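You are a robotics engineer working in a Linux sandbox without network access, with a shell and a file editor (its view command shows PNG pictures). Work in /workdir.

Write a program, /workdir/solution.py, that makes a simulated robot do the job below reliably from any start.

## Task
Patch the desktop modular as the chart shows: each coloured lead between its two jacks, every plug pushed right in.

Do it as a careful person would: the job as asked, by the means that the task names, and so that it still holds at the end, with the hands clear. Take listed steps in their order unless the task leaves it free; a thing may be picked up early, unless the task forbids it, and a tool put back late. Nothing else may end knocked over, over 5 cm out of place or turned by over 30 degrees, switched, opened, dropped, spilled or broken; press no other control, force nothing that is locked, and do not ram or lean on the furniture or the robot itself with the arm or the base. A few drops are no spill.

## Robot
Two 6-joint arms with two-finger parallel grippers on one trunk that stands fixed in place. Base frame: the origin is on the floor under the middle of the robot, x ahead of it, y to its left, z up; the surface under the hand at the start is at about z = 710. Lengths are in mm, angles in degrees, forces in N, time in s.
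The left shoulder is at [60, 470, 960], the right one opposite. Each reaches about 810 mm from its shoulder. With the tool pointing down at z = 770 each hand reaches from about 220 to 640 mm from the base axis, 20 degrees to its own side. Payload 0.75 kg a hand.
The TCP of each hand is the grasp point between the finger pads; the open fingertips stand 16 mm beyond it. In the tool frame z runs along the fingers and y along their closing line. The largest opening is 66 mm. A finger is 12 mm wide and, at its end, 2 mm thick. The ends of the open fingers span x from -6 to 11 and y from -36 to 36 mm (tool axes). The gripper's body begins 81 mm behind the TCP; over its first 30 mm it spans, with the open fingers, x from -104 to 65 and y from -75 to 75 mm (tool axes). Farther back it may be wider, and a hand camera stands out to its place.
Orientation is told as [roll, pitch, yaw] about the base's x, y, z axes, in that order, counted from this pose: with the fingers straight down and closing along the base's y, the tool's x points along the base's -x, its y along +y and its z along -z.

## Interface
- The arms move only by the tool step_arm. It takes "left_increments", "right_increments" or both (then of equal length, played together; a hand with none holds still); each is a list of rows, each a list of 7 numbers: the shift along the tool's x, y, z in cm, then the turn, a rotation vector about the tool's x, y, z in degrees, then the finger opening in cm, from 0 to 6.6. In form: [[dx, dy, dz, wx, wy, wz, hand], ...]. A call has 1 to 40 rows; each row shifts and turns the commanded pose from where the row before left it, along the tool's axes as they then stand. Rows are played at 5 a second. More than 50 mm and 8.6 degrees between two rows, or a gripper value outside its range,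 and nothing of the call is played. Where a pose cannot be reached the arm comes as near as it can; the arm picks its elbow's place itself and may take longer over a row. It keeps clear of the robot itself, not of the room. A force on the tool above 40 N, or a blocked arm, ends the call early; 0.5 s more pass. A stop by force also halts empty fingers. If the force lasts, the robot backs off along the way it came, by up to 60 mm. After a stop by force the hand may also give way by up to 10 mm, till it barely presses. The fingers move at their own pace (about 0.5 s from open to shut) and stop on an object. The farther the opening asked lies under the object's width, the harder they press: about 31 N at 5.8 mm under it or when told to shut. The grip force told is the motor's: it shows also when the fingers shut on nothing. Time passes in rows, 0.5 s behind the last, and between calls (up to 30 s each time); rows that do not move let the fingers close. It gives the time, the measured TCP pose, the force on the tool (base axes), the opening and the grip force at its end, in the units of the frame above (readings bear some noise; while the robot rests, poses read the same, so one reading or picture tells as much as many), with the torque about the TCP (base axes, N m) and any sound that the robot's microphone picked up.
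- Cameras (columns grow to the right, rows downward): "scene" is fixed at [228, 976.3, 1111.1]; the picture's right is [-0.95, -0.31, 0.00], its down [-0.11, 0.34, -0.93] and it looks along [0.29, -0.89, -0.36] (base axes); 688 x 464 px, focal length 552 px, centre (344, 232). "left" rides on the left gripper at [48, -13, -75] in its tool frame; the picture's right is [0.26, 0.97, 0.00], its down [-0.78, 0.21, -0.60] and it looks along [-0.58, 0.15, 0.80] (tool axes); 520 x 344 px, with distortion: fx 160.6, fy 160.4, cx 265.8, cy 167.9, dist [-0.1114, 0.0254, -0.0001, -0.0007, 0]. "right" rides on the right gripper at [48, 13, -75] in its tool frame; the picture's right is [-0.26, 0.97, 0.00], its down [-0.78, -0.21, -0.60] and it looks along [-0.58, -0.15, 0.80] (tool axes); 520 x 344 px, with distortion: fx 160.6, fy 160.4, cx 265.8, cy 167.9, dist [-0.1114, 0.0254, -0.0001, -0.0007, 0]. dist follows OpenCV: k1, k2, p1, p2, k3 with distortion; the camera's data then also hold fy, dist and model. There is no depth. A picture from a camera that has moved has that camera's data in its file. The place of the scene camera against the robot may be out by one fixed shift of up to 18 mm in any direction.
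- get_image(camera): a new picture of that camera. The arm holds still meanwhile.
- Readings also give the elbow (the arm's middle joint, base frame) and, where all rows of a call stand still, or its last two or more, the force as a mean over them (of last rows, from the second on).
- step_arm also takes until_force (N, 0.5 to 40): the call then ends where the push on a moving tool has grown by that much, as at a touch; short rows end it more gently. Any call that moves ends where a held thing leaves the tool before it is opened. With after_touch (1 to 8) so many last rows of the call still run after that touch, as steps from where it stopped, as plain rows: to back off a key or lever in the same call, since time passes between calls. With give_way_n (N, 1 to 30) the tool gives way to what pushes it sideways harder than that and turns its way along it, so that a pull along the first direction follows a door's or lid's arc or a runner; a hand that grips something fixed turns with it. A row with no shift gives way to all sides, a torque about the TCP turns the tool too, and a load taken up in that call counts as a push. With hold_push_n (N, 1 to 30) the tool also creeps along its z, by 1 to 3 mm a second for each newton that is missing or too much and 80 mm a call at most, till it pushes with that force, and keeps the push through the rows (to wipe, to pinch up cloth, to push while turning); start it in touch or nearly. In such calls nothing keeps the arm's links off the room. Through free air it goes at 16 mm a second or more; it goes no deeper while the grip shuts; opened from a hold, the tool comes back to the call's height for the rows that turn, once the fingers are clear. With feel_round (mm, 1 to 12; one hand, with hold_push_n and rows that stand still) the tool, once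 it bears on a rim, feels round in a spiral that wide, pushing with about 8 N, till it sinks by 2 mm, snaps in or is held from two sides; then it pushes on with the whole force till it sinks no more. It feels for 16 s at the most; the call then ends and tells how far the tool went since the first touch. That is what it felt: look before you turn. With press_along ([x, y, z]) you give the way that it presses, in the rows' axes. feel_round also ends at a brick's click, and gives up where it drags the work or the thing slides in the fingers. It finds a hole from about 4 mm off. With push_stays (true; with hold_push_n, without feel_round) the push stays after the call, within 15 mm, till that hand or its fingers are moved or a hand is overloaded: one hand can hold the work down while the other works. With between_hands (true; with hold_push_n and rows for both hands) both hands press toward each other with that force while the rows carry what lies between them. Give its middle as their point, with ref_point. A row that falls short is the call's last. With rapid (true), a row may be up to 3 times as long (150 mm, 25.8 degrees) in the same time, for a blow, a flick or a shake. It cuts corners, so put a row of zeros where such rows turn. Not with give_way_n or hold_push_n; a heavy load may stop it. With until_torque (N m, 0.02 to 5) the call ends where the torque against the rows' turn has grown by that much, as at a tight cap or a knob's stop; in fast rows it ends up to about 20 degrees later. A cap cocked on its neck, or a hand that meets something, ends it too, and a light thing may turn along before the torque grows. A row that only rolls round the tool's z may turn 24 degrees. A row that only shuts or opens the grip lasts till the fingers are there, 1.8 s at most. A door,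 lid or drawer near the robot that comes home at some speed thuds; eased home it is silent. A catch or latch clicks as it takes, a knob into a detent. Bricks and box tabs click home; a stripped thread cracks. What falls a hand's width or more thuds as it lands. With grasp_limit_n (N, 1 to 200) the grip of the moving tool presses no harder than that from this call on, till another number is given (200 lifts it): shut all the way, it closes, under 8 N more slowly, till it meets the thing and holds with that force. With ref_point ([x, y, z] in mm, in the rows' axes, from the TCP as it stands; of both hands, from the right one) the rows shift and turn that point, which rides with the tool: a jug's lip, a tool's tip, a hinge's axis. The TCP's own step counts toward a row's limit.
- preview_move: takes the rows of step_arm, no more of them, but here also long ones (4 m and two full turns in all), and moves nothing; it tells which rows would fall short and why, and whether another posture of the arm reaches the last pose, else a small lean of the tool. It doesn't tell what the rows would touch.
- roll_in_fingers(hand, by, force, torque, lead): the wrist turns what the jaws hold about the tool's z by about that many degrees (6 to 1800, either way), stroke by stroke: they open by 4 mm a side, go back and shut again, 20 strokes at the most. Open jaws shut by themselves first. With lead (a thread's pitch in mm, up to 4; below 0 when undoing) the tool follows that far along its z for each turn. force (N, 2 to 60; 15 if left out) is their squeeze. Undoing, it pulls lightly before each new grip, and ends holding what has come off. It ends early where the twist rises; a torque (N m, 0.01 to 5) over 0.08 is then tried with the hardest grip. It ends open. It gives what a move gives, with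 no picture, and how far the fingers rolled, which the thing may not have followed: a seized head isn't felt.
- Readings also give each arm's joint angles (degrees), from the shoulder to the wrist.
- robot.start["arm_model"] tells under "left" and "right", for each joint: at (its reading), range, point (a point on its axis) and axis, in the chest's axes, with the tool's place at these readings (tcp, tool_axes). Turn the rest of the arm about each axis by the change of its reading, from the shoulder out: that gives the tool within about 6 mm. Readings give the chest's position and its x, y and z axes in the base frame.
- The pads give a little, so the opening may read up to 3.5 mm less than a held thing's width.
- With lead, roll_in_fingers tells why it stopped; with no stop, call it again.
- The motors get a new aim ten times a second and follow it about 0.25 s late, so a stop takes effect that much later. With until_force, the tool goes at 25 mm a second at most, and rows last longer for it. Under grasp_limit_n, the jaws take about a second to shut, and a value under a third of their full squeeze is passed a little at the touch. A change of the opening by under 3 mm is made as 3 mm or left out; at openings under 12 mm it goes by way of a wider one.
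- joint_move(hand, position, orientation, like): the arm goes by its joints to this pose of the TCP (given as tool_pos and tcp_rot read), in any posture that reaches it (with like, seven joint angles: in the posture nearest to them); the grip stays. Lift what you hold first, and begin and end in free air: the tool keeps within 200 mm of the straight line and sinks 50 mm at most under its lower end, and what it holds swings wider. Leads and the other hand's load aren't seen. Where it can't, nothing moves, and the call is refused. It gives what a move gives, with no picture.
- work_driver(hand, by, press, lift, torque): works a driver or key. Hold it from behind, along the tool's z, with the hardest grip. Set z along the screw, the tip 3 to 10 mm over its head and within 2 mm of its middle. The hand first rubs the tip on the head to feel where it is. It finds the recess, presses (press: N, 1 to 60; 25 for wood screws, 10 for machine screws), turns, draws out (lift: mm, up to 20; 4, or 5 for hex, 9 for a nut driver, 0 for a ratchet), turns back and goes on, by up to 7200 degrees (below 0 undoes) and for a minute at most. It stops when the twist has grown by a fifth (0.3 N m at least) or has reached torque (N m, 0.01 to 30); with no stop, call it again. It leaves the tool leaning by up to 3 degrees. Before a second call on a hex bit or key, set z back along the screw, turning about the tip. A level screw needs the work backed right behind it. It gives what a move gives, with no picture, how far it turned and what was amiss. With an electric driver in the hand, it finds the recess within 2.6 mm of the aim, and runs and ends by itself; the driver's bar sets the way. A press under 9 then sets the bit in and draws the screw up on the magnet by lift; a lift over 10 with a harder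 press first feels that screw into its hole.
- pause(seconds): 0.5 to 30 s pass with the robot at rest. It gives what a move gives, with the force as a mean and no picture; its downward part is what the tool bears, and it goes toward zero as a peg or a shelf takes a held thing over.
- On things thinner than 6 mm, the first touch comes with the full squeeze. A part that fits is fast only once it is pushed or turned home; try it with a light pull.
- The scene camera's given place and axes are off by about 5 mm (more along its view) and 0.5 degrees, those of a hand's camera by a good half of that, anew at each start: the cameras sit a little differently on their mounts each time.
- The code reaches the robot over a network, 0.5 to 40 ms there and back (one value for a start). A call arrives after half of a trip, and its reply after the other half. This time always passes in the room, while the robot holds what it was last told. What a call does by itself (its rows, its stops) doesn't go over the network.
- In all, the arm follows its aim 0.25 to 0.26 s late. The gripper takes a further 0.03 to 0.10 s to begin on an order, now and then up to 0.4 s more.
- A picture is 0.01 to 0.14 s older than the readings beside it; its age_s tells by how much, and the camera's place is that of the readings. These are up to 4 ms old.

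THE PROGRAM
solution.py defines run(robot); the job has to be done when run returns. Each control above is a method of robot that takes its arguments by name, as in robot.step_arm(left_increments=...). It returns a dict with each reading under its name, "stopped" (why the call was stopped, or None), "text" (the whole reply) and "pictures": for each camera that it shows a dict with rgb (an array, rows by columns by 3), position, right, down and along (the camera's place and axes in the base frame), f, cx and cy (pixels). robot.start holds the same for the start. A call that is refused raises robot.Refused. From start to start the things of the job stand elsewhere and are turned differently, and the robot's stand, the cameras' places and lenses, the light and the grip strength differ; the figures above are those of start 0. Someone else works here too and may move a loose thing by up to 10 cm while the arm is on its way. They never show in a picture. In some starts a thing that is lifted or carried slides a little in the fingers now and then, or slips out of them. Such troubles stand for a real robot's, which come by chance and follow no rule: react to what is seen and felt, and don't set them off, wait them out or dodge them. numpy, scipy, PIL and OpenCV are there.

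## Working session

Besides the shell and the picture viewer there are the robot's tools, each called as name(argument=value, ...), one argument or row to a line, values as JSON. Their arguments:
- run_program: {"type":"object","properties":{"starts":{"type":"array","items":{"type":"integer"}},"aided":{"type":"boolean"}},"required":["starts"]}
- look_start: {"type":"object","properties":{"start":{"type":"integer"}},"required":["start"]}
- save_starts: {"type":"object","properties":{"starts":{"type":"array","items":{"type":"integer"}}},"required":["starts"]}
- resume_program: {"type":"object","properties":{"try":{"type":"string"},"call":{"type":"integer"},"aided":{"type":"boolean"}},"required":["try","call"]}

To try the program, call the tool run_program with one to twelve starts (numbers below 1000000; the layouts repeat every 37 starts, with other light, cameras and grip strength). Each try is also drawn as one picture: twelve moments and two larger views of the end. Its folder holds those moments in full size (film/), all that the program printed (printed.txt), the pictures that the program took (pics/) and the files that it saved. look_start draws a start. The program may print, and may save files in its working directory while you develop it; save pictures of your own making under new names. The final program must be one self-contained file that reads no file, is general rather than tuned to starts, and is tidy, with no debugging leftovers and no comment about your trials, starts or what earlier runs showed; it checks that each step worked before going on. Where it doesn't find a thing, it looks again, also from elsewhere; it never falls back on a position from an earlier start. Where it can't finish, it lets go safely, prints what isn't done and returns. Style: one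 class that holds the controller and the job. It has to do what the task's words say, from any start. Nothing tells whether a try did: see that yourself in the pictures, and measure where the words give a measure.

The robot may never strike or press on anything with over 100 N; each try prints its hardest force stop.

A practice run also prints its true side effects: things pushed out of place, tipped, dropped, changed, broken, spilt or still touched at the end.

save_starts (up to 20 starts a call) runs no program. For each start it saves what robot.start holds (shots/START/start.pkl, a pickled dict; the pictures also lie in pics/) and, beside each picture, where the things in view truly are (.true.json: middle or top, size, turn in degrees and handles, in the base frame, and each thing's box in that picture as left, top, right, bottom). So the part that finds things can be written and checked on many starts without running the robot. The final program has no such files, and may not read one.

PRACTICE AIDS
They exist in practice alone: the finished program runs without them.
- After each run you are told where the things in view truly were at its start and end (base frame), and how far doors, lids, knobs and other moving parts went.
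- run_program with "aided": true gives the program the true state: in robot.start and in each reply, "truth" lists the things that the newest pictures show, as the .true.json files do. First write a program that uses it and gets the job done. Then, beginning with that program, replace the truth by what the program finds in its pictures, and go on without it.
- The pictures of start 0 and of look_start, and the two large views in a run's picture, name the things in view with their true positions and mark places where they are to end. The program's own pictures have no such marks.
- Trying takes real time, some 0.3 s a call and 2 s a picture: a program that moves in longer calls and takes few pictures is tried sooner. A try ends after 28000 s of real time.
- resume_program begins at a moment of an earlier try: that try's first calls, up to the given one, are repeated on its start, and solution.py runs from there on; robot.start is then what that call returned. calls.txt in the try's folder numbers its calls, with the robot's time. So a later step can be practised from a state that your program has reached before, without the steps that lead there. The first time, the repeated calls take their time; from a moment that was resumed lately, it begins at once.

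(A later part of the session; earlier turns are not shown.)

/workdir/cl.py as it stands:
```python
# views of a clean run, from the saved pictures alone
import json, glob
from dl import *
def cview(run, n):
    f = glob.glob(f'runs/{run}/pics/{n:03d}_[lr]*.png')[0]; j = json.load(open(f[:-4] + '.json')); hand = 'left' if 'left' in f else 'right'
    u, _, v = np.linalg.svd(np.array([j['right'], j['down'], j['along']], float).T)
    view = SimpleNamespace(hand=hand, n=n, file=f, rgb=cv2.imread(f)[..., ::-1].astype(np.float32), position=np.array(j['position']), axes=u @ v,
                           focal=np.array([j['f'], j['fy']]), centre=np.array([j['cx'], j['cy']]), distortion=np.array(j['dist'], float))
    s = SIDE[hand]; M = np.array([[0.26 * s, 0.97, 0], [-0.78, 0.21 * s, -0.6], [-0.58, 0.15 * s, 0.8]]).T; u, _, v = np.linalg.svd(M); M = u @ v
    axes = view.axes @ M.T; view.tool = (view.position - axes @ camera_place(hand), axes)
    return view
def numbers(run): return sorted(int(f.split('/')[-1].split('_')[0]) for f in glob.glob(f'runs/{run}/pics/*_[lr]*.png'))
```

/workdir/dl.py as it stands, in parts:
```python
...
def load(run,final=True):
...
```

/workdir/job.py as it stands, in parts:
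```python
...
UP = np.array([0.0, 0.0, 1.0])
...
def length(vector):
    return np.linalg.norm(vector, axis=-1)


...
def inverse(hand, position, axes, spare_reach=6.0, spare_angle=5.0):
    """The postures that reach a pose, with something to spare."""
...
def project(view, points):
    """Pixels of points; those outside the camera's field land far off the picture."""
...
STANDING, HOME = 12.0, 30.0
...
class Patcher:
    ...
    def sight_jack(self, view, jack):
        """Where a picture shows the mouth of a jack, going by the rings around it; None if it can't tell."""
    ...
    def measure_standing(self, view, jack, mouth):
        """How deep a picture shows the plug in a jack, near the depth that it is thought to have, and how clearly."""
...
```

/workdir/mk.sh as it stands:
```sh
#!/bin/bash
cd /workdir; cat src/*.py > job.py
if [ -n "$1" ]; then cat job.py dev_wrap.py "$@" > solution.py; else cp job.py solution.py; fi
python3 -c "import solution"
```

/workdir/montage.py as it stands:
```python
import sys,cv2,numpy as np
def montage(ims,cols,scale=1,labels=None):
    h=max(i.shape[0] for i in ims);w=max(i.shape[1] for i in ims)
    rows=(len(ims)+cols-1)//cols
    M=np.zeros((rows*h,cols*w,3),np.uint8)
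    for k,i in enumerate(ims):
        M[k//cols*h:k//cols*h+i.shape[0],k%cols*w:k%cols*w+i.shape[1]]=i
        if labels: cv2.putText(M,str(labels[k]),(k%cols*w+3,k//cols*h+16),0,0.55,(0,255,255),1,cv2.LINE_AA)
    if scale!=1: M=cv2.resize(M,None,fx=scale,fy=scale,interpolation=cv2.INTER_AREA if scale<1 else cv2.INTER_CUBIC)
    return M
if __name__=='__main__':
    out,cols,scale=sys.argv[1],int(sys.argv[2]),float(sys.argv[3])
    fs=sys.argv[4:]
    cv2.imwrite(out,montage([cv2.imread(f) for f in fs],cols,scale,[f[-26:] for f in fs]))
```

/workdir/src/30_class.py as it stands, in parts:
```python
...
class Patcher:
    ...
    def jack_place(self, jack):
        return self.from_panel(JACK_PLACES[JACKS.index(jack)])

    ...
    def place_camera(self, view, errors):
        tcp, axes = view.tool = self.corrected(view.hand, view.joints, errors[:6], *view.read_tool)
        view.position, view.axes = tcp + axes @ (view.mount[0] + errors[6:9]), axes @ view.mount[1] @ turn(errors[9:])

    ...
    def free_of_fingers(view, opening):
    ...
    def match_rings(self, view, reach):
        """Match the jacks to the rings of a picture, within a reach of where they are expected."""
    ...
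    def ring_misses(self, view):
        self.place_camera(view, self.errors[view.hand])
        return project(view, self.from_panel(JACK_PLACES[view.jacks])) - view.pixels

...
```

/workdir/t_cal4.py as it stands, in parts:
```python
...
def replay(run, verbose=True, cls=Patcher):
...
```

```bash
cd /workdir && sed -n 1293,1322p solution.py && sed -n 1745,1760p solution.py && sed -n 2040,2215p solution.py; ls runs/040_start312/film; cat t_c1.py
```

```text
        plug = self.fit_lying([first, second], best, (3, 3, 3, 5, 7))
        return plug if plug.score > 0.8 and plug.parts[0] > 0.25 and plug.parts[3] > 0.8 else None

    def sight_jack(self, view, jack):
        """Where a picture shows the mouth of a jack, going by the rings around it; None if it can't tell."""
        if not self.match_rings(view, 9):
            return None
        place = self.jack_place(jack)
        rings = self.from_panel(JACK_PLACES[view.jacks]) - place

        def misses(error):
            pixels = project(view, place + error[:3] + rings @ turn(error[3:]).T)
            return np.concatenate([(pixels - view.pixels).ravel() / 0.5, error / (3, 3, 2.5, 0.4, 0.4, 0.4)])

        error = least_squares(misses, np.zeros(6), loss="soft_l1").x
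        return place + error[:3] if length(error[:2]) < 7 else None

    def shows_plug(self, view, jack):
        return self.measure_standing(view, jack, self.jack_place(jack))[1] > 0.55

    def measure_standing(self, view, jack, mouth):
        """How deep a picture shows the plug in a jack, near the depth that it is thought to have, and how clearly."""
        self.add_cues(view, self.standing[jack])
        depths = self.depth_in(jack) + np.arange(-7, 5.1, 0.5)
        centres = mouth + (PLUG_TIP - depths[:, None]) * UP
        sight, paint, _, _ = sample_plug(view, centres, np.tile(-UP, (len(depths), 1)))
        best = np.argmax(sight["barrel"] * (paint["barrel"] - 0.33 * paint["collar"] - 0.33 * paint["relief"]))
        return depths[best], sight["barrel"][best] * (paint["barrel"][best] - 0.5 * paint["by barrel"][best])

    # ---- Choosing how to move a plug
            reach = offset @ way + 6 * (offset[2] > 0.4)
            if offset @ way > distance or not self.creep(hand, FINGERTIP, start + reach * way + 1.7 * UP, stride=4):
                break

    def note_depth(self, view, jack, mouth):
        """Weigh what a near picture shows of the plug in a jack, and tell how clearly it shows it."""
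        depth, clearness = self.measure_standing(view, jack, mouth)
        if clearness > 0.5:
            self.depths[jack] = min(depth, HOME)
            self.signs[jack] *= depth > HOME - 1.7
        self.signs[jack] += np.clip(depth - HOME + 0.5, 0, 1) * (clearness > 0.3)
        return clearness

    def grip_standing(self, grasp, fussy):
        """Close the fingers on a plug that stands in a jack. Gives the place of the jack's mouth, or None.

                self.lift_off(hand, jack)
        self.setbacks[hand, jack] += jack not in self.standing
        return jack in self.standing

    def deliver(self, hand, colour, jack, source):
        """Put the held plug into a jack or, failing that, into any other. Gives the jack that took it, or None."""
        for attempt in range(4):
            if hand in self.snagged:
                jack = source
            elif attempt > 1:
                jack = next(iter(self.spare_jacks(hand, colour, source)), None)
            if not (jack and self.holds_well(hand)):
                break
            if self.insert(hand, jack, colour):
                return jack
            self.inspect_hold(hand, colour)
        return None

    def lay_down(self, hand, colour):
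        """Lay the held plug on the desk where it is easy to take again, or else right below, and open the fingers."""
        hold = self.held[hand]
        for place in itertools.islice(self.resting_places(hand, colour), 4) if self.opening(hand) > 3 else ():
            if self.travel_to_any(hand, place.postures):
                wrist = self.wrist_for(hand, hold.centre, place.centre, place.axes)
                self.guide(hand, hold.centre, place.centre + 22 * UP, wrist, 3)
                self.lower(hand, hold.centre, place.centre, range(-16, 5, 4), 2.5)
                break
        for _ in range(4 * (self.opening(hand) > 3)):
            room = self.clearance(hand, self.joints(hand))
            if room > 12:
                self.shift(hand, (7 - room) * UP)
        self.last_seen[colour] = [self.point_of(hand, hold.centre)] + self.last_seen.get(colour, [])
        self.let_go(hand)
        self.shift(hand, 60 * UP)

    def push_again(self, grasp):
        """Take hold of a plug that stands in its jack and push it; tell whether it could be gripped."""
        hand, jack = grasp.hand, grasp.jack
        mouth = self.grip_standing(grasp, fussy=False)
        if mouth is not None:
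            self.depths[jack] = self.push_home(hand, jack, mouth) or self.depths[jack]
            self.withdraw(hand, jack)
        return mouth is not None

    def move_plug(self, move, colour):
        """Carry out a move, and tell whether it went as planned. A plug that won't go home is now and then put in afresh."""
        grasp, hand = move.grasp, move.grasp.hand
        afresh = bool(grasp.jack) and grasp.jack == move.jack and not move.hoist
        if afresh and not self.is_hopeless(move.jack):
            return self.push_again(grasp) and self.is_home(move.jack)
        self.setbacks["hoist", colour] += bool(grasp.jack) and move.hoist
        taken = self.take_standing(grasp) if grasp.jack else self.take_loose(grasp, colour)
        self.setbacks["push", move.jack] += afresh and not taken
        if grasp.plug and taken:
            self.last_seen[colour] = [place for place in self.last_seen[colour] if length(place - grasp.plug.centre) > 1]
        if taken and move.hoist:
            self.hoist(hand, colour)
        elif taken and grasp.jack and (afresh or self.hardest_push > 10):
            self.inspect_hold(hand, colour)
        jack = taken and move.jack and self.deliver(hand, colour, move.jack, grasp.jack)
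        if jack:
            self.last_seen[colour] = [self.dragged(place, jack) for place in self.last_seen.get(colour, [])]
        elif grasp.plug and not taken:
            self.failed_picks[colour].append(grasp.plug.centre)
        if self.held[hand]:
            self.lay_down(hand, colour)
        return taken and jack == move.jack

    # ---- The job

    def is_patched(self, colour):
        return all(self.is_home(jack) and self.standing[jack] == colour for jack in self.wiring[colour])

    def patch_lead(self, colour):
        self.in_work, self.failed_picks[colour] = colour, []
        for _ in range(MOVES_PER_LEAD):
            if self.reading["time_s"] > TIME_LIMIT:
                raise GiveUp("the job takes too long")
            move = None if self.is_patched(colour) else self.plan_move(colour)
            if move is None:
                break
            jolts = self.jolts
            if not self.move_plug(move, colour):
                self.setbacks[move.grasp.mark] += 1
            if self.jolts > jolts:
                self.refind_panel(move.grasp.hand)
        if len(self.jacks_with(colour)) == 2:
            self.last_seen[colour] = []

    def hindrance(self, first, second):
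        """How much one lead, once patched, is in the way of patching another.

        The hands come from the front, and a plug waits best in the front corner on its lead's side.
        """
        places = self.last_seen.get(second, [])[:1]
        corners = [(0 if self.to_panel(place)[1] > 0 else 5, 2) for place in places]
        return sum(1.5 * (jack in corners) + sum(abs(jack[0] - column) < 2 and jack[1] > row for column, row in self.wiring[second])
                   for jack in self.wiring[first])

    def lead_order(self):
        """The leads that are not patched yet, in the order in which they hinder each other least."""
        return min(itertools.permutations(colour for colour in self.wiring if not self.is_patched(colour)),
                   key=lambda order: sum(self.hindrance(*pair) for pair in itertools.combinations(order, 2)))

    def inspect(self):
        """Look over the finished patch, and check any plug that seems to stand high.

        If a hand was caught or a plug was heard to pop out, that goes for every plug that isn't seen to be home.
        """
        unseen, high = set(self.standing), set()
        for eye, hand in itertools.product(((-170, 110, 150), (-60, 260, 170), (-170, 20, 170)), HANDS):
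            side = np.array([1, SIDE[hand], 1])
            view = unseen and self.look(hand, self.from_panel(side * eye), self.from_panel(side * [0, 90, 0]))
            for jack in list(unseen) if view else ():
                mouth = self.sight_jack(view, jack)
                depth, clearness = (0, 0) if mouth is None else self.measure_standing(view, jack, mouth)
                if clearness > 0.55 and depth > HOME - 2.5:
                    unseen.remove(jack)
                elif clearness > 0.55 and depth < HOME - 4:
                    high.add(jack)
        for jack in high | unseen if self.jolts > self.jolts_checked else high:
            self.check_closely(jack)
        self.jolts_checked = self.jolts

    def check_closely(self, jack):
        """Look at a plug from near. If no picture bears out that it is home, take hold of it and push it."""
        grasps = sorted(self.jack_grasps(jack), key=lambda grasp: -grasp.merit)
        for grasp in grasps[:2]:
            view, mouth = self.arrive_at(grasp.hand, jack, functools.partial(self.face_standing, grasp))
            if view:
                self.shift(grasp.hand, 55 * UP)
                if self.note_depth(view, jack, mouth) > 0.5 and self.depths[jack] > HOME - 2.7:
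                    return
        for grasp in grasps[:4]:
            if not self.is_home(jack) or self.push_again(grasp):
                return

    def is_done(self):
        return bool(self.wiring) and all(map(self.is_patched, self.wiring))

    def patch(self):
        for hand in HANDS:
            self.renew_command(hand)
        for hand in HANDS:
            self.calibrate(hand)
        self.wiring = self.read_chart()
        self.survey()
        for _ in range(5):
            for colour in self.lead_order():
                self.patch_lead(colour)
            if self.is_done():
                self.inspect()
            if self.is_done():
                break

    def finish(self):
        """Let go of anything, take the hands clear and tell what is left to do."""
        for hand in HANDS:
            if self.held[hand]:
                self.lay_down(hand, self.in_work)
            self.park(hand)
        if self.is_done():
            print("All leads are patched.")
        else:
            print("Not patched:", ", ".join(self.lead_order()) or "all leads")


def run(robot):
    patcher = Patcher(robot)
    try:
        patcher.patch()
    except (GiveUp, robot.Refused) as reason:
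        print("Stopped because", reason)
    finally:
        patcher.finish()
00_0s.png
01_56s.png
02_107s.png
03_181s.png
04_286s.png
05_447s.png
06_686s.png
07_848s.png
08_1043s.png
09_1284s.png
10_1587s.png
11_1903s.png
from cl import *
run=sys.argv[1]; ims=[];lab=[]
for n in map(int,sys.argv[2:]):
    v=cview(run,n); im=(255*(v.rgb[...,::-1]/255)**0.8).astype(np.uint8)
    c=project(v,np.array([545,-288,717.])).astype(int); c=np.clip(c,[65,50],[455,294])
    ims.append(cv2.resize(im[c[1]-50:c[1]+50,c[0]-65:c[0]+65],None,fx=3,fy=3,interpolation=cv2.INTER_CUBIC)); lab.append(f'{n} z{v.position[2]:.0f}')
cv2.imwrite('v.png',montage(ims,3,1,lab))
```

```bash
cd /workdir && cat > t_red.py <<'E'
# depth of every plug in the last pictures of a clean run; crops of the red ones
from t_cal4 import *
import io,contextlib
W={'yellow':[(0,1),(1,0)],'green':[(0,2),(4,0)],'red':[(1,2),(3,0)],'blue':[(2,2),(3,1)],'orange':[(3,2),(5,0)],'purple':[(4,2),(5,1)]}
for run in sys.argv[1:]:
    with contextlib.redirect_stdout(io.StringIO()): b=replay(run,False)
    b.standing={j:c for c,js in W.items() for j in js}; b.depths={j:HOME for j in b.standing}; b.last_seen={}; b.in_work=None
    res=collections.defaultdict(list)
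    for n in numbers(run)[-6:]:
        v=cview(run,n); h=v.hand; tcp,axes=v.tool; v.read_tool=(tcp,axes); v.mount=((v.position-tcp)@axes,axes.T@v.axes)
        if tcp[2]<800: continue
        best=None
        for q in inverse(h,tcp,axes):
            v.joints=q; b.place_camera(v,b.errors[h]); v.free=b.free_of_fingers(v,66.); k=b.match_rings(v,9)
            sc=k-(np.median(length(b.ring_misses(v)))*0.3 if k else 9)
            if best is None or sc>best[0]: best=(sc,q)
        if not best: continue
        v.joints=best[1]; b.place_camera(v,b.errors[h])
        for j in b.standing:
            m=b.sight_jack(v,j)
            if m is None: continue
            d,c=b.measure_standing(v,j,m)
            if c>0.45:
                px_per_mm=length(project(v,m+30*UP)-project(v,m))/30
                im=(255*(v.rgb[...,::-1]/255)**0.75).astype(np.uint8); p=project(v,m+22*UP); up=project(v,m+50*UP)-project(v,m)
                s=150/ (px_per_mm*85); ang=np.degrees(np.arctan2(up[0],-up[1]))
                M=cv2.getRotationMatrix2D(tuple(map(float,p)),ang,s); M[:,2]+=np.array([50,75])-p
                res[j].append((c*px_per_mm,d,c,n,cv2.warpAffine(im,M,(100,150),flags=cv2.INTER_CUBIC)))
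    line=run+' RED '; ims=[]
    for j in W['red']:
        r=sorted(res[j],key=lambda t:-t[0]); line+=f'{j}:'+','.join(f'{t[1]:.1f}' for t in r)+'  '
        ims.append(r[0][4] if r else np.zeros((150,100,3),np.uint8))
    o=[max(res[j],key=lambda t:t[0])[1] for j in b.standing if b.standing[j]!='red' and res[j]]
    print(line,'| others',np.round([min(o),np.median(o),max(o)],1) if o else None,flush=True)
    im=np.hstack(ims); cv2.putText(im,run[-3:],(3,14),0,0.5,(0,255,255),1,cv2.LINE_AA); cv2.imwrite(f'/tmp/red_{run}.png',im)
E
(python3 t_red.py $(ls runs | grep ^040 | grep -v 315) > a.txt 2>&1 &  python3 t_red.py $(ls runs | grep ^038) > b.txt 2>&1; wait); cat a.txt b.txt; python3 -c "
import glob,cv2
from montage import montage
cv2.imwrite('v.png',montage([cv2.imread(f) for f in sorted(glob.glob('/tmp/red_0*.png'))],5,1.3))"
```

```text
Traceback (most recent call last):
  File "/workdir/t_red.py", line 22, in <module>
    d,c=b.measure_standing(v,j,m)
        ~~~~~~~~~~~~~~~~~~^^^^^^^
  File "/workdir/job.py", line 1316, in measure_standing
    depths = self.depth_in(jack) + np.arange(-7, 5.1, 0.5)
             ~~~~~~~~~~~~~^^^^^^
  File "/workdir/job.py", line 632, in depth_in
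    return HOME if jack in self.snapped else self.depths[jack]
                           ^^^^^^^^^^^^
AttributeError: 'Patcher' object has no attribute 'snapped'
Traceback (most recent call last):
  File "/workdir/t_red.py", line 22, in <module>
    d,c=b.measure_standing(v,j,m)
        ~~~~~~~~~~~~~~~~~~^^^^^^^
  File "/workdir/job.py", line 1316, in measure_standing
    depths = self.depth_in(jack) + np.arange(-7, 5.1, 0.5)
             ~~~~~~~~~~~~~^^^^^^
  File "/workdir/job.py", line 632, in depth_in
    return HOME if jack in self.snapped else self.depths[jack]
                           ^^^^^^^^^^^^
AttributeError: 'Patcher' object has no attribute 'snapped'Traceback (most recent call last):
  File "<string>", line 4, in <module>
    cv2.imwrite('v.png',montage([cv2.imread(f) for f in sorted(glob.glob('/tmp/red_0*.png'))],5,1.3))
                        ~~~~~~~^^^^^^^^^^^^^^^^^^^^^^^^^^^^^^^^^^^^^^^^^^^^^^^^^^^^^^^^^^^^^^^^^^^^^
  File "/workdir/montage.py", line 3, in montage
    h=max(i.shape[0] for i in ims);w=max(i.shape[1] for i in ims)
ValueError: max() iterable argument is empty
```

View /workdir/v.png

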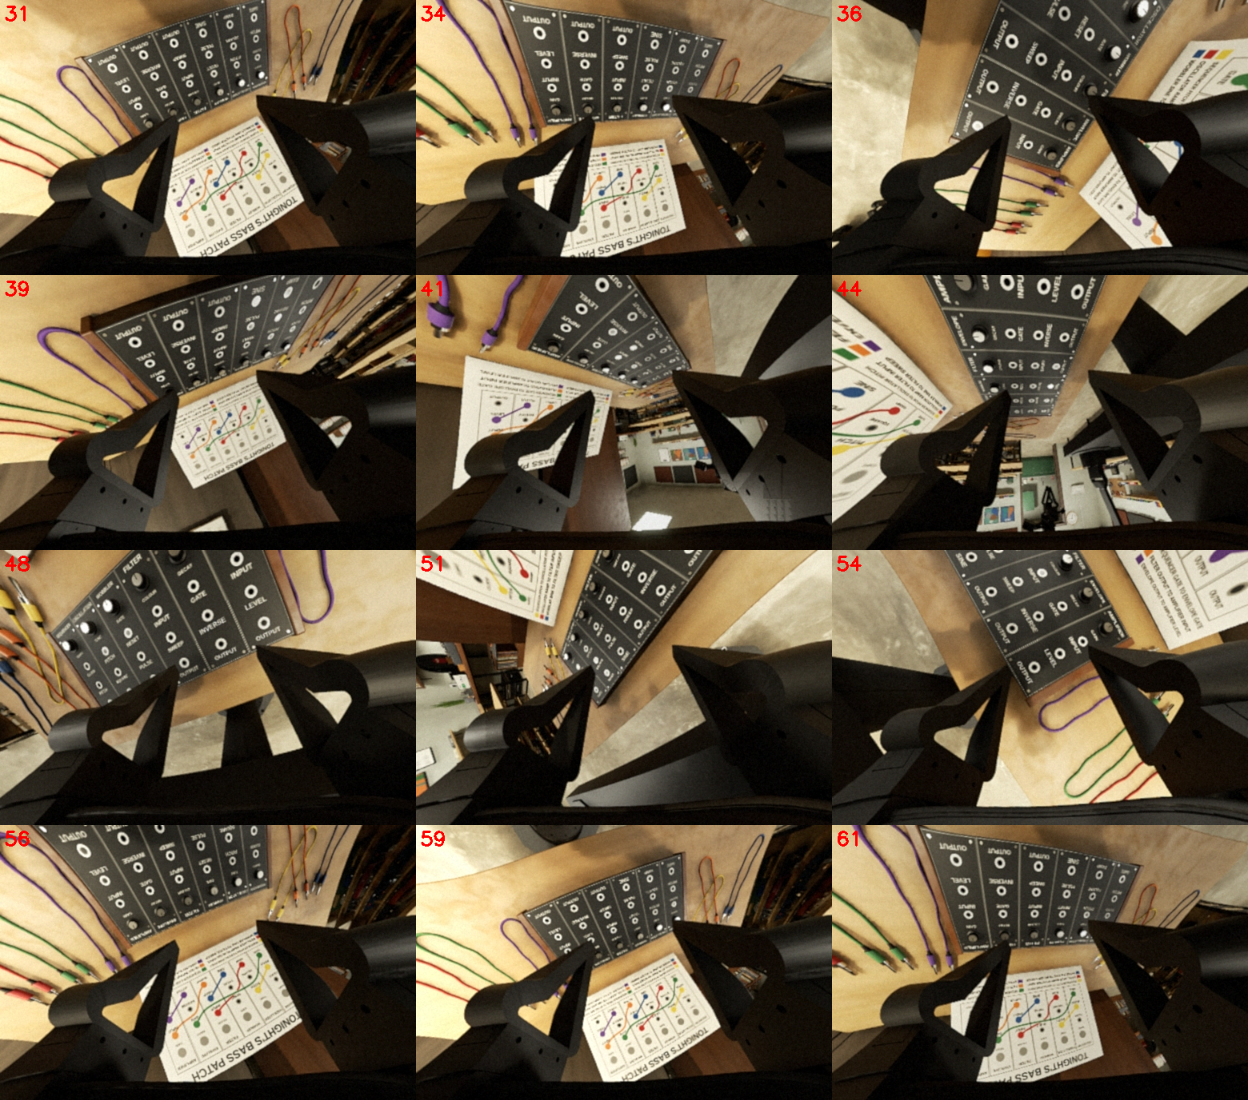

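```bash
cd /workdir && sed -i 's/b.last_seen={};/b.last_seen={}; b.snapped=set();/' t_red.py && (python3 t_red.py $(ls runs | grep ^040 | grep -v 315) > a.txt 2>&1 &  python3 t_red.py $(ls runs | grep ^038) > b.txt 2>&1; wait); cat a.txt b.txt; python3 -c "
import glob,cv2
from montage import montage
cv2.imwrite('v.png',montage([cv2.imread(f) for f in sorted(glob.glob('/tmp/red_0*.png'))],5,1.3))"
```

```text
040_start312 RED (1, 2):32.5,31.5,32.5  (3, 0):28.5   | others [23.  30.2 35. ]
040_start313 RED (1, 2):30.5,31.5  (3, 0):29.5,25.5   | others [23. 31. 35.]
040_start314 RED (1, 2):31.0,32.5  (3, 0):30.5,30.5,30.0   | others [23.  30.5 34. ]
040_start316 RED (1, 2):32.0,29.0,27.5  (3, 0):31.0   | others [23.5 31.  32. ]
040_start317 RED (1, 2):32.5,27.0  (3, 0):35.0,29.5   | others [23. 31. 35.]
040_start318 RED (1, 2):31.5,33.0,26.5,34.0  (3, 0):30.5,33.0,23.0,29.5   | others [23.  30.5 35. ]
040_start319 RED (1, 2):31.0,32.5,31.0,29.0  (3, 0):33.0,32.5   | others [28.5 30.5 34. ]
040_start320 RED (1, 2):28.5,28.0  (3, 0):31.5,32.5,32.0   | others [28.  31.  33.5]
040_start321 RED (1, 2):31.0,32.0,31.5,33.0  (3, 0):31.0,29.5,33.5,30.0   | others [29.  31.  32.5]
040_start322 RED (1, 2):33.0,33.5,31.5  (3, 0):30.5,33.0,34.5   | others [28.5 31.5 35. ]
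040_start323 RED (1, 2):33.0,34.0  (3, 0):27.0,27.0   | others [30. 32. 35.]
038_start300 RED (1, 2):30.5,30.5  (3, 0):31.5,35.0,32.0   | others [23.  30.5 32.5]
038_start301 RED (1, 2):32.0,32.0,32.0  (3, 0):30.0,24.5   | others [29.  30.5 35. ]
038_start302 RED (1, 2):28.5,32.0,29.5,32.0  (3, 0):29.0,34.5,35.0,35.0   | others [23.  30.5 34.5]
038_start303 RED (1, 2):32.0,31.5,29.5  (3, 0):30.0,30.0,26.5   | others [23.  31.2 34. ]
038_start304 RED (1, 2):30.5,31.5  (3, 0):32.5,23.0   | others [29.  30.8 33. ]
038_start305 RED (1, 2):33.0,26.5,34.5,35.0  (3, 0):32.0,29.0,31.5   | others [27.  30.8 33.5]
038_start306 RED (1, 2):31.0,34.5  (3, 0):31.0,35.0   | others [27.5 30.8 35. ]
038_start307 RED (1, 2):23.0  (3, 0):   | others [23. 33. 34.]
038_start308 RED (1, 2):31.0,31.5,31.5  (3, 0):30.0,30.5   | others [23.  30.8 35. ]
038_start309 RED (1, 2):31.5,31.5,32.0,31.0  (3, 0):26.0   | others [24. 30. 35.]
038_start310 RED (1, 2):30.5,32.0  (3, 0):34.0,33.0,32.0   | others [23.  31.2 35. ]
038_start311 RED (1, 2):30.5,31.5,26.0,29.5  (3, 0):34.5,31.5,35.0,27.0   | others [30.  30.8 35. ]
```

```bash
cd /workdir && cat > t_red.py <<'E'
# depth of the red plugs (and of two others, for comparison) in the last near pictures of a clean run
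from t_cal4 import *
import io,contextlib
W={'yellow':[(0,1),(1,0)],'green':[(0,2),(4,0)],'red':[(1,2),(3,0)],'blue':[(2,2),(3,1)],'orange':[(3,2),(5,0)],'purple':[(4,2),(5,1)]}
for run in sys.argv[1:]:
    with contextlib.redirect_stdout(io.StringIO()): b=replay(run,False)
    b.standing={j:c for c,js in W.items() for j in js}; b.depths={j:HOME for j in b.standing}; b.last_seen={}; b.snapped=set(); b.in_work=None
    res=collections.defaultdict(list); J=W['red']+[(1,0)]
    for n in numbers(run)[::-1][:-19]:
        f=glob.glob(f'runs/{run}/pics/{n:03d}_[lr]*.json')[0]; pos=np.array(json.load(open(f))['position'])
        todo=[j for j in J if len(res[j])<6 and length(pos-b.jack_place(j)-25*UP)<145]
        if not todo: continue
        v=cview(run,n); h=v.hand; tcp,axes=v.tool; v.read_tool=(tcp,axes); v.mount=((v.position-tcp)@axes,axes.T@v.axes)
        best=None
        for q in inverse(h,tcp,axes):
            v.joints=q; b.place_camera(v,b.errors[h]); v.free=b.free_of_fingers(v,26.)*b.free_of_fingers(v,12.); k=b.match_rings(v,9)
            sc=k-(np.median(length(b.ring_misses(v)))*0.3 if k else 9)
            if best is None or sc>best[0]: best=(sc,q,k)
        if not best or best[2]<3: continue
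        v.joints=best[1]; b.place_camera(v,b.errors[h])
        for j in todo:
            m=b.sight_jack(v,j)
            if m is None: continue
            d,c=b.measure_standing(v,j,m)
            if c>0.6:
                px_per_mm=length(project(v,m+30*UP)-project(v,m))/30
                im=(255*(v.rgb[...,::-1]/255)**0.75).astype(np.uint8); p=project(v,m+22*UP); up=project(v,m+50*UP)-project(v,m)
                s=150/ (px_per_mm*85); ang=np.degrees(np.arctan2(up[0],-up[1]))
                M=cv2.getRotationMatrix2D(tuple(map(float,p)),ang,s); M[:,2]+=np.array([50,75])-p
                if px_per_mm>0.7: res[j].append((c*px_per_mm,d,c,n,cv2.warpAffine(im,M,(100,150),flags=cv2.INTER_CUBIC)))
    line=run[-3:]+' '; ims=[]
    for j in J:
        r=res[j]; line+=f'{j} '+' '.join(f'{t[1]:.1f}' for t in r).ljust(30)+'| '
        if j in W['red']: ims.append(max(r[:3],key=lambda t:t[0])[4] if r else np.zeros((150,100,3),np.uint8))
    print(line,flush=True)
    im=np.hstack(ims); cv2.putText(im,run[-3:],(3,14),0,0.5,(0,255,255),1,cv2.LINE_AA); cv2.imwrite(f'/tmp/red_{run}.png',im)
E
rm /tmp/red_*; (python3 t_red.py $(ls runs | grep ^040 | grep -v 315) > a.txt 2>&1 &  python3 t_red.py $(ls runs | grep ^038| grep -v 307) > b.txt 2>&1; wait); cat a.txt b.txt; python3 -c "
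import glob,cv2
from montage import montage
cv2.imwrite('v.png',montage([cv2.imread(f) for f in sorted(glob.glob('/tmp/red_0*.png'))],5,1.3))"
```

```text
312 (1, 2) 30.0 30.5 29.0 30.0 30.5      | (3, 0)                               | (1, 0)                               | 
313 (1, 2) 30.0 29.5 30.5 31.0 23.0      | (3, 0) 23.0 23.0                     | (1, 0)                               | 
314 (1, 2) 29.5 30.0 29.5 30.5           | (3, 0)                               | (1, 0)                               | 
316 (1, 2) 30.5 30.5 30.5 30.5 25.5      | (3, 0) 23.0                          | (1, 0)                               | 
317 (1, 2) 30.0 31.0 34.0 30.0 30.0 30.5 | (3, 0) 32.0 31.0 25.0                | (1, 0) 23.0                          | 
318 (1, 2) 30.0 31.0 31.0 30.0           | (3, 0) 23.0                          | (1, 0) 32.0                          | 
319 (1, 2) 30.0 31.0 34.0 30.5 30.0 30.5 | (3, 0) 23.0                          | (1, 0)                               | 
320 (1, 2) 30.0 31.5 29.5 30.5 31.0 23.0 | (3, 0) 23.0                          | (1, 0) 23.5                          | 
321 (1, 2) 30.0 23.5                     | (3, 0) 31.0                          | (1, 0) 31.0                          | 
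322 (1, 2) 29.0 30.5 30.5 30.5 30.5 32.0 | (3, 0) 23.0                          | (1, 0) 31.0 27.5                     | 
323 (1, 2) 30.5 30.0 30.5 30.0 30.5      | (3, 0) 23.0                          | (1, 0)                               | 
300 (1, 2) 30.5 30.5 31.0 31.0 30.5 30.0 | (3, 0) 23.0                          | (1, 0)                               | 
301 (1, 2) 30.0 30.5 30.0 30.5 30.0 30.5 | (3, 0) 30.5 23.0                     | (1, 0)                               | 
302 (1, 2) 32.0 31.0 29.5 33.5 30.0      | (3, 0) 28.0 23.0                     | (1, 0)                               | 
303 (1, 2) 35.0 30.5 30.5 30.5 30.5 31.0 | (3, 0) 23.0                          | (1, 0)                               | 
304 (1, 2) 34.5 30.0 30.5 30.0 23.0      | (3, 0) 33.5 31.5 23.0                | (1, 0)                               | 
305 (1, 2) 31.0 31.0 30.5 30.5 31.0 31.0 | (3, 0) 29.5                          | (1, 0) 24.5                          | 
306 (1, 2) 30.5 30.0                     | (3, 0) 23.0                          | (1, 0)                               | 
308 (1, 2) 30.5 34.0 31.0 30.5 23.0      | (3, 0) 23.0                          | (1, 0)                               | 
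309 (1, 2) 30.0 31.5 31.5                | (3, 0) 30.5 30.5                     | (1, 0)                               | 
310 (1, 2) 31.0 30.0 30.5 30.5           | (3, 0) 23.0                          | (1, 0) 23.0                          | 
311 (1, 2) 30.5 34.0 28.5 30.5           | (3, 0) 30.5 23.0                     | (1, 0) 35.0                          | 
```

View /workdir/runs/040_start323/film.png

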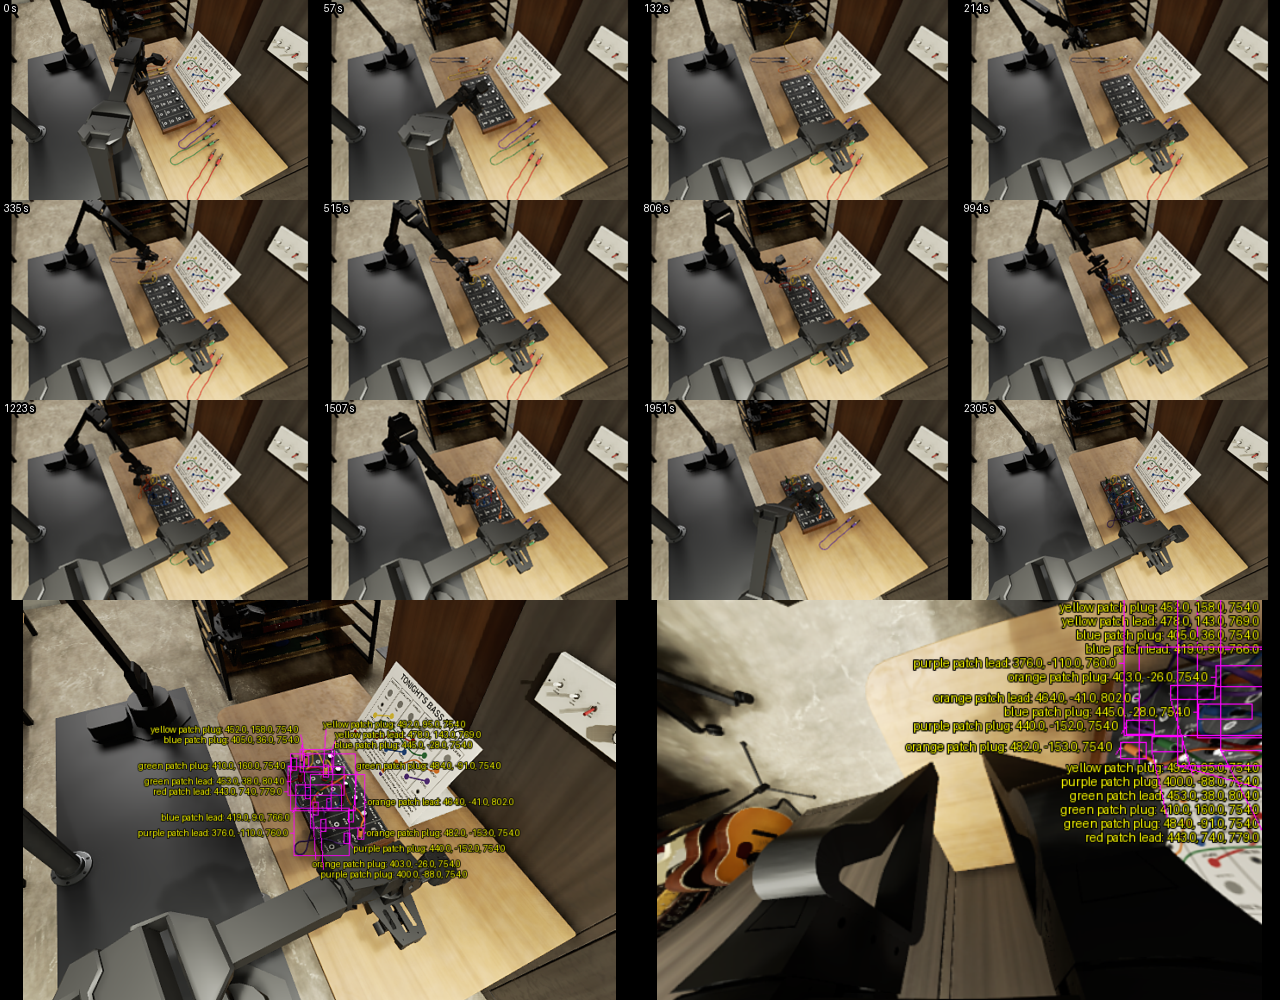

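```bash
cd /workdir && ./mk.sh && python3 -m py_compile solution.py && sed -n 1,17p solution.py && (python3 -m pyflakes solution.py 2>/dev/null || true) && mkdir -p src_run041 && cp src/*.py src_run041/ && cp solution.py src_run041/solution_clean.txt && diff solution.py src_run040/solution_clean.txt
```

```text
"""Patch a desktop modular as its chart shows, with two arms and their hand cameras.

Lengths are in mm, angles in degrees, forces in N, all in the robot's base frame.
A pose is a pair (position, matrix whose columns are the axes).
A jack is a pair (column from the left, row from the back).
"""
import collections
import functools
import itertools
import warnings
from types import SimpleNamespace

import cv2
import numpy as np
from scipy import ndimage
from scipy.optimize import least_squares
from scipy.spatial.transform import Rotation
936,938c936,938
<         """Add the rings of a picture to the fit. A picture that disagrees with the others is left out, old or new."""
<         before = self.panel, self.errors, self.ring_views
<         self.ring_views = self.ring_views + [view]
---
>         """Add the rings of a picture to the fit, unless they disagree with the others."""
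>         before = self.panel, self.errors
>         self.ring_views.append(view)
940,945c940,944
<         if self.match_rings(view, 4) >= 5 and np.all(np.abs(self.errors[view.hand]) < 5 * ERROR_SIZE):
<             agrees = [np.median(length(self.ring_misses(seen))) < 1.0 for seen in self.ring_views]
<             if all(agrees) or (agrees[-1] and agrees.count(False) == 1 and len(agrees) >= 5):
<                 self.ring_views = list(itertools.compress(self.ring_views, agrees))
<                 return True
<         self.panel, self.errors, self.ring_views = before
---
>         if (self.match_rings(view, 4) >= 5 and np.all(np.abs(self.errors[view.hand]) < 5 * ERROR_SIZE)
>                 and all(np.median(length(self.ring_misses(seen))) < 1.0 for seen in self.ring_views)):
>             return True
>         self.ring_views.pop()
>         self.panel, self.errors = before
957c956
<                 self.ring_views = views
---
>                 self.ring_views = list(views)
1006c1005
<             self.panel, self.errors, self.ring_views = before
---
>             self.panel, self.errors, self.ring_views = *before[:2], list(before[2])
1018c1017
<                 self.ring_views = [view for view in self.ring_views if view.hand != hand] + views
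---
>                 self.ring_views = before[2] + views
```

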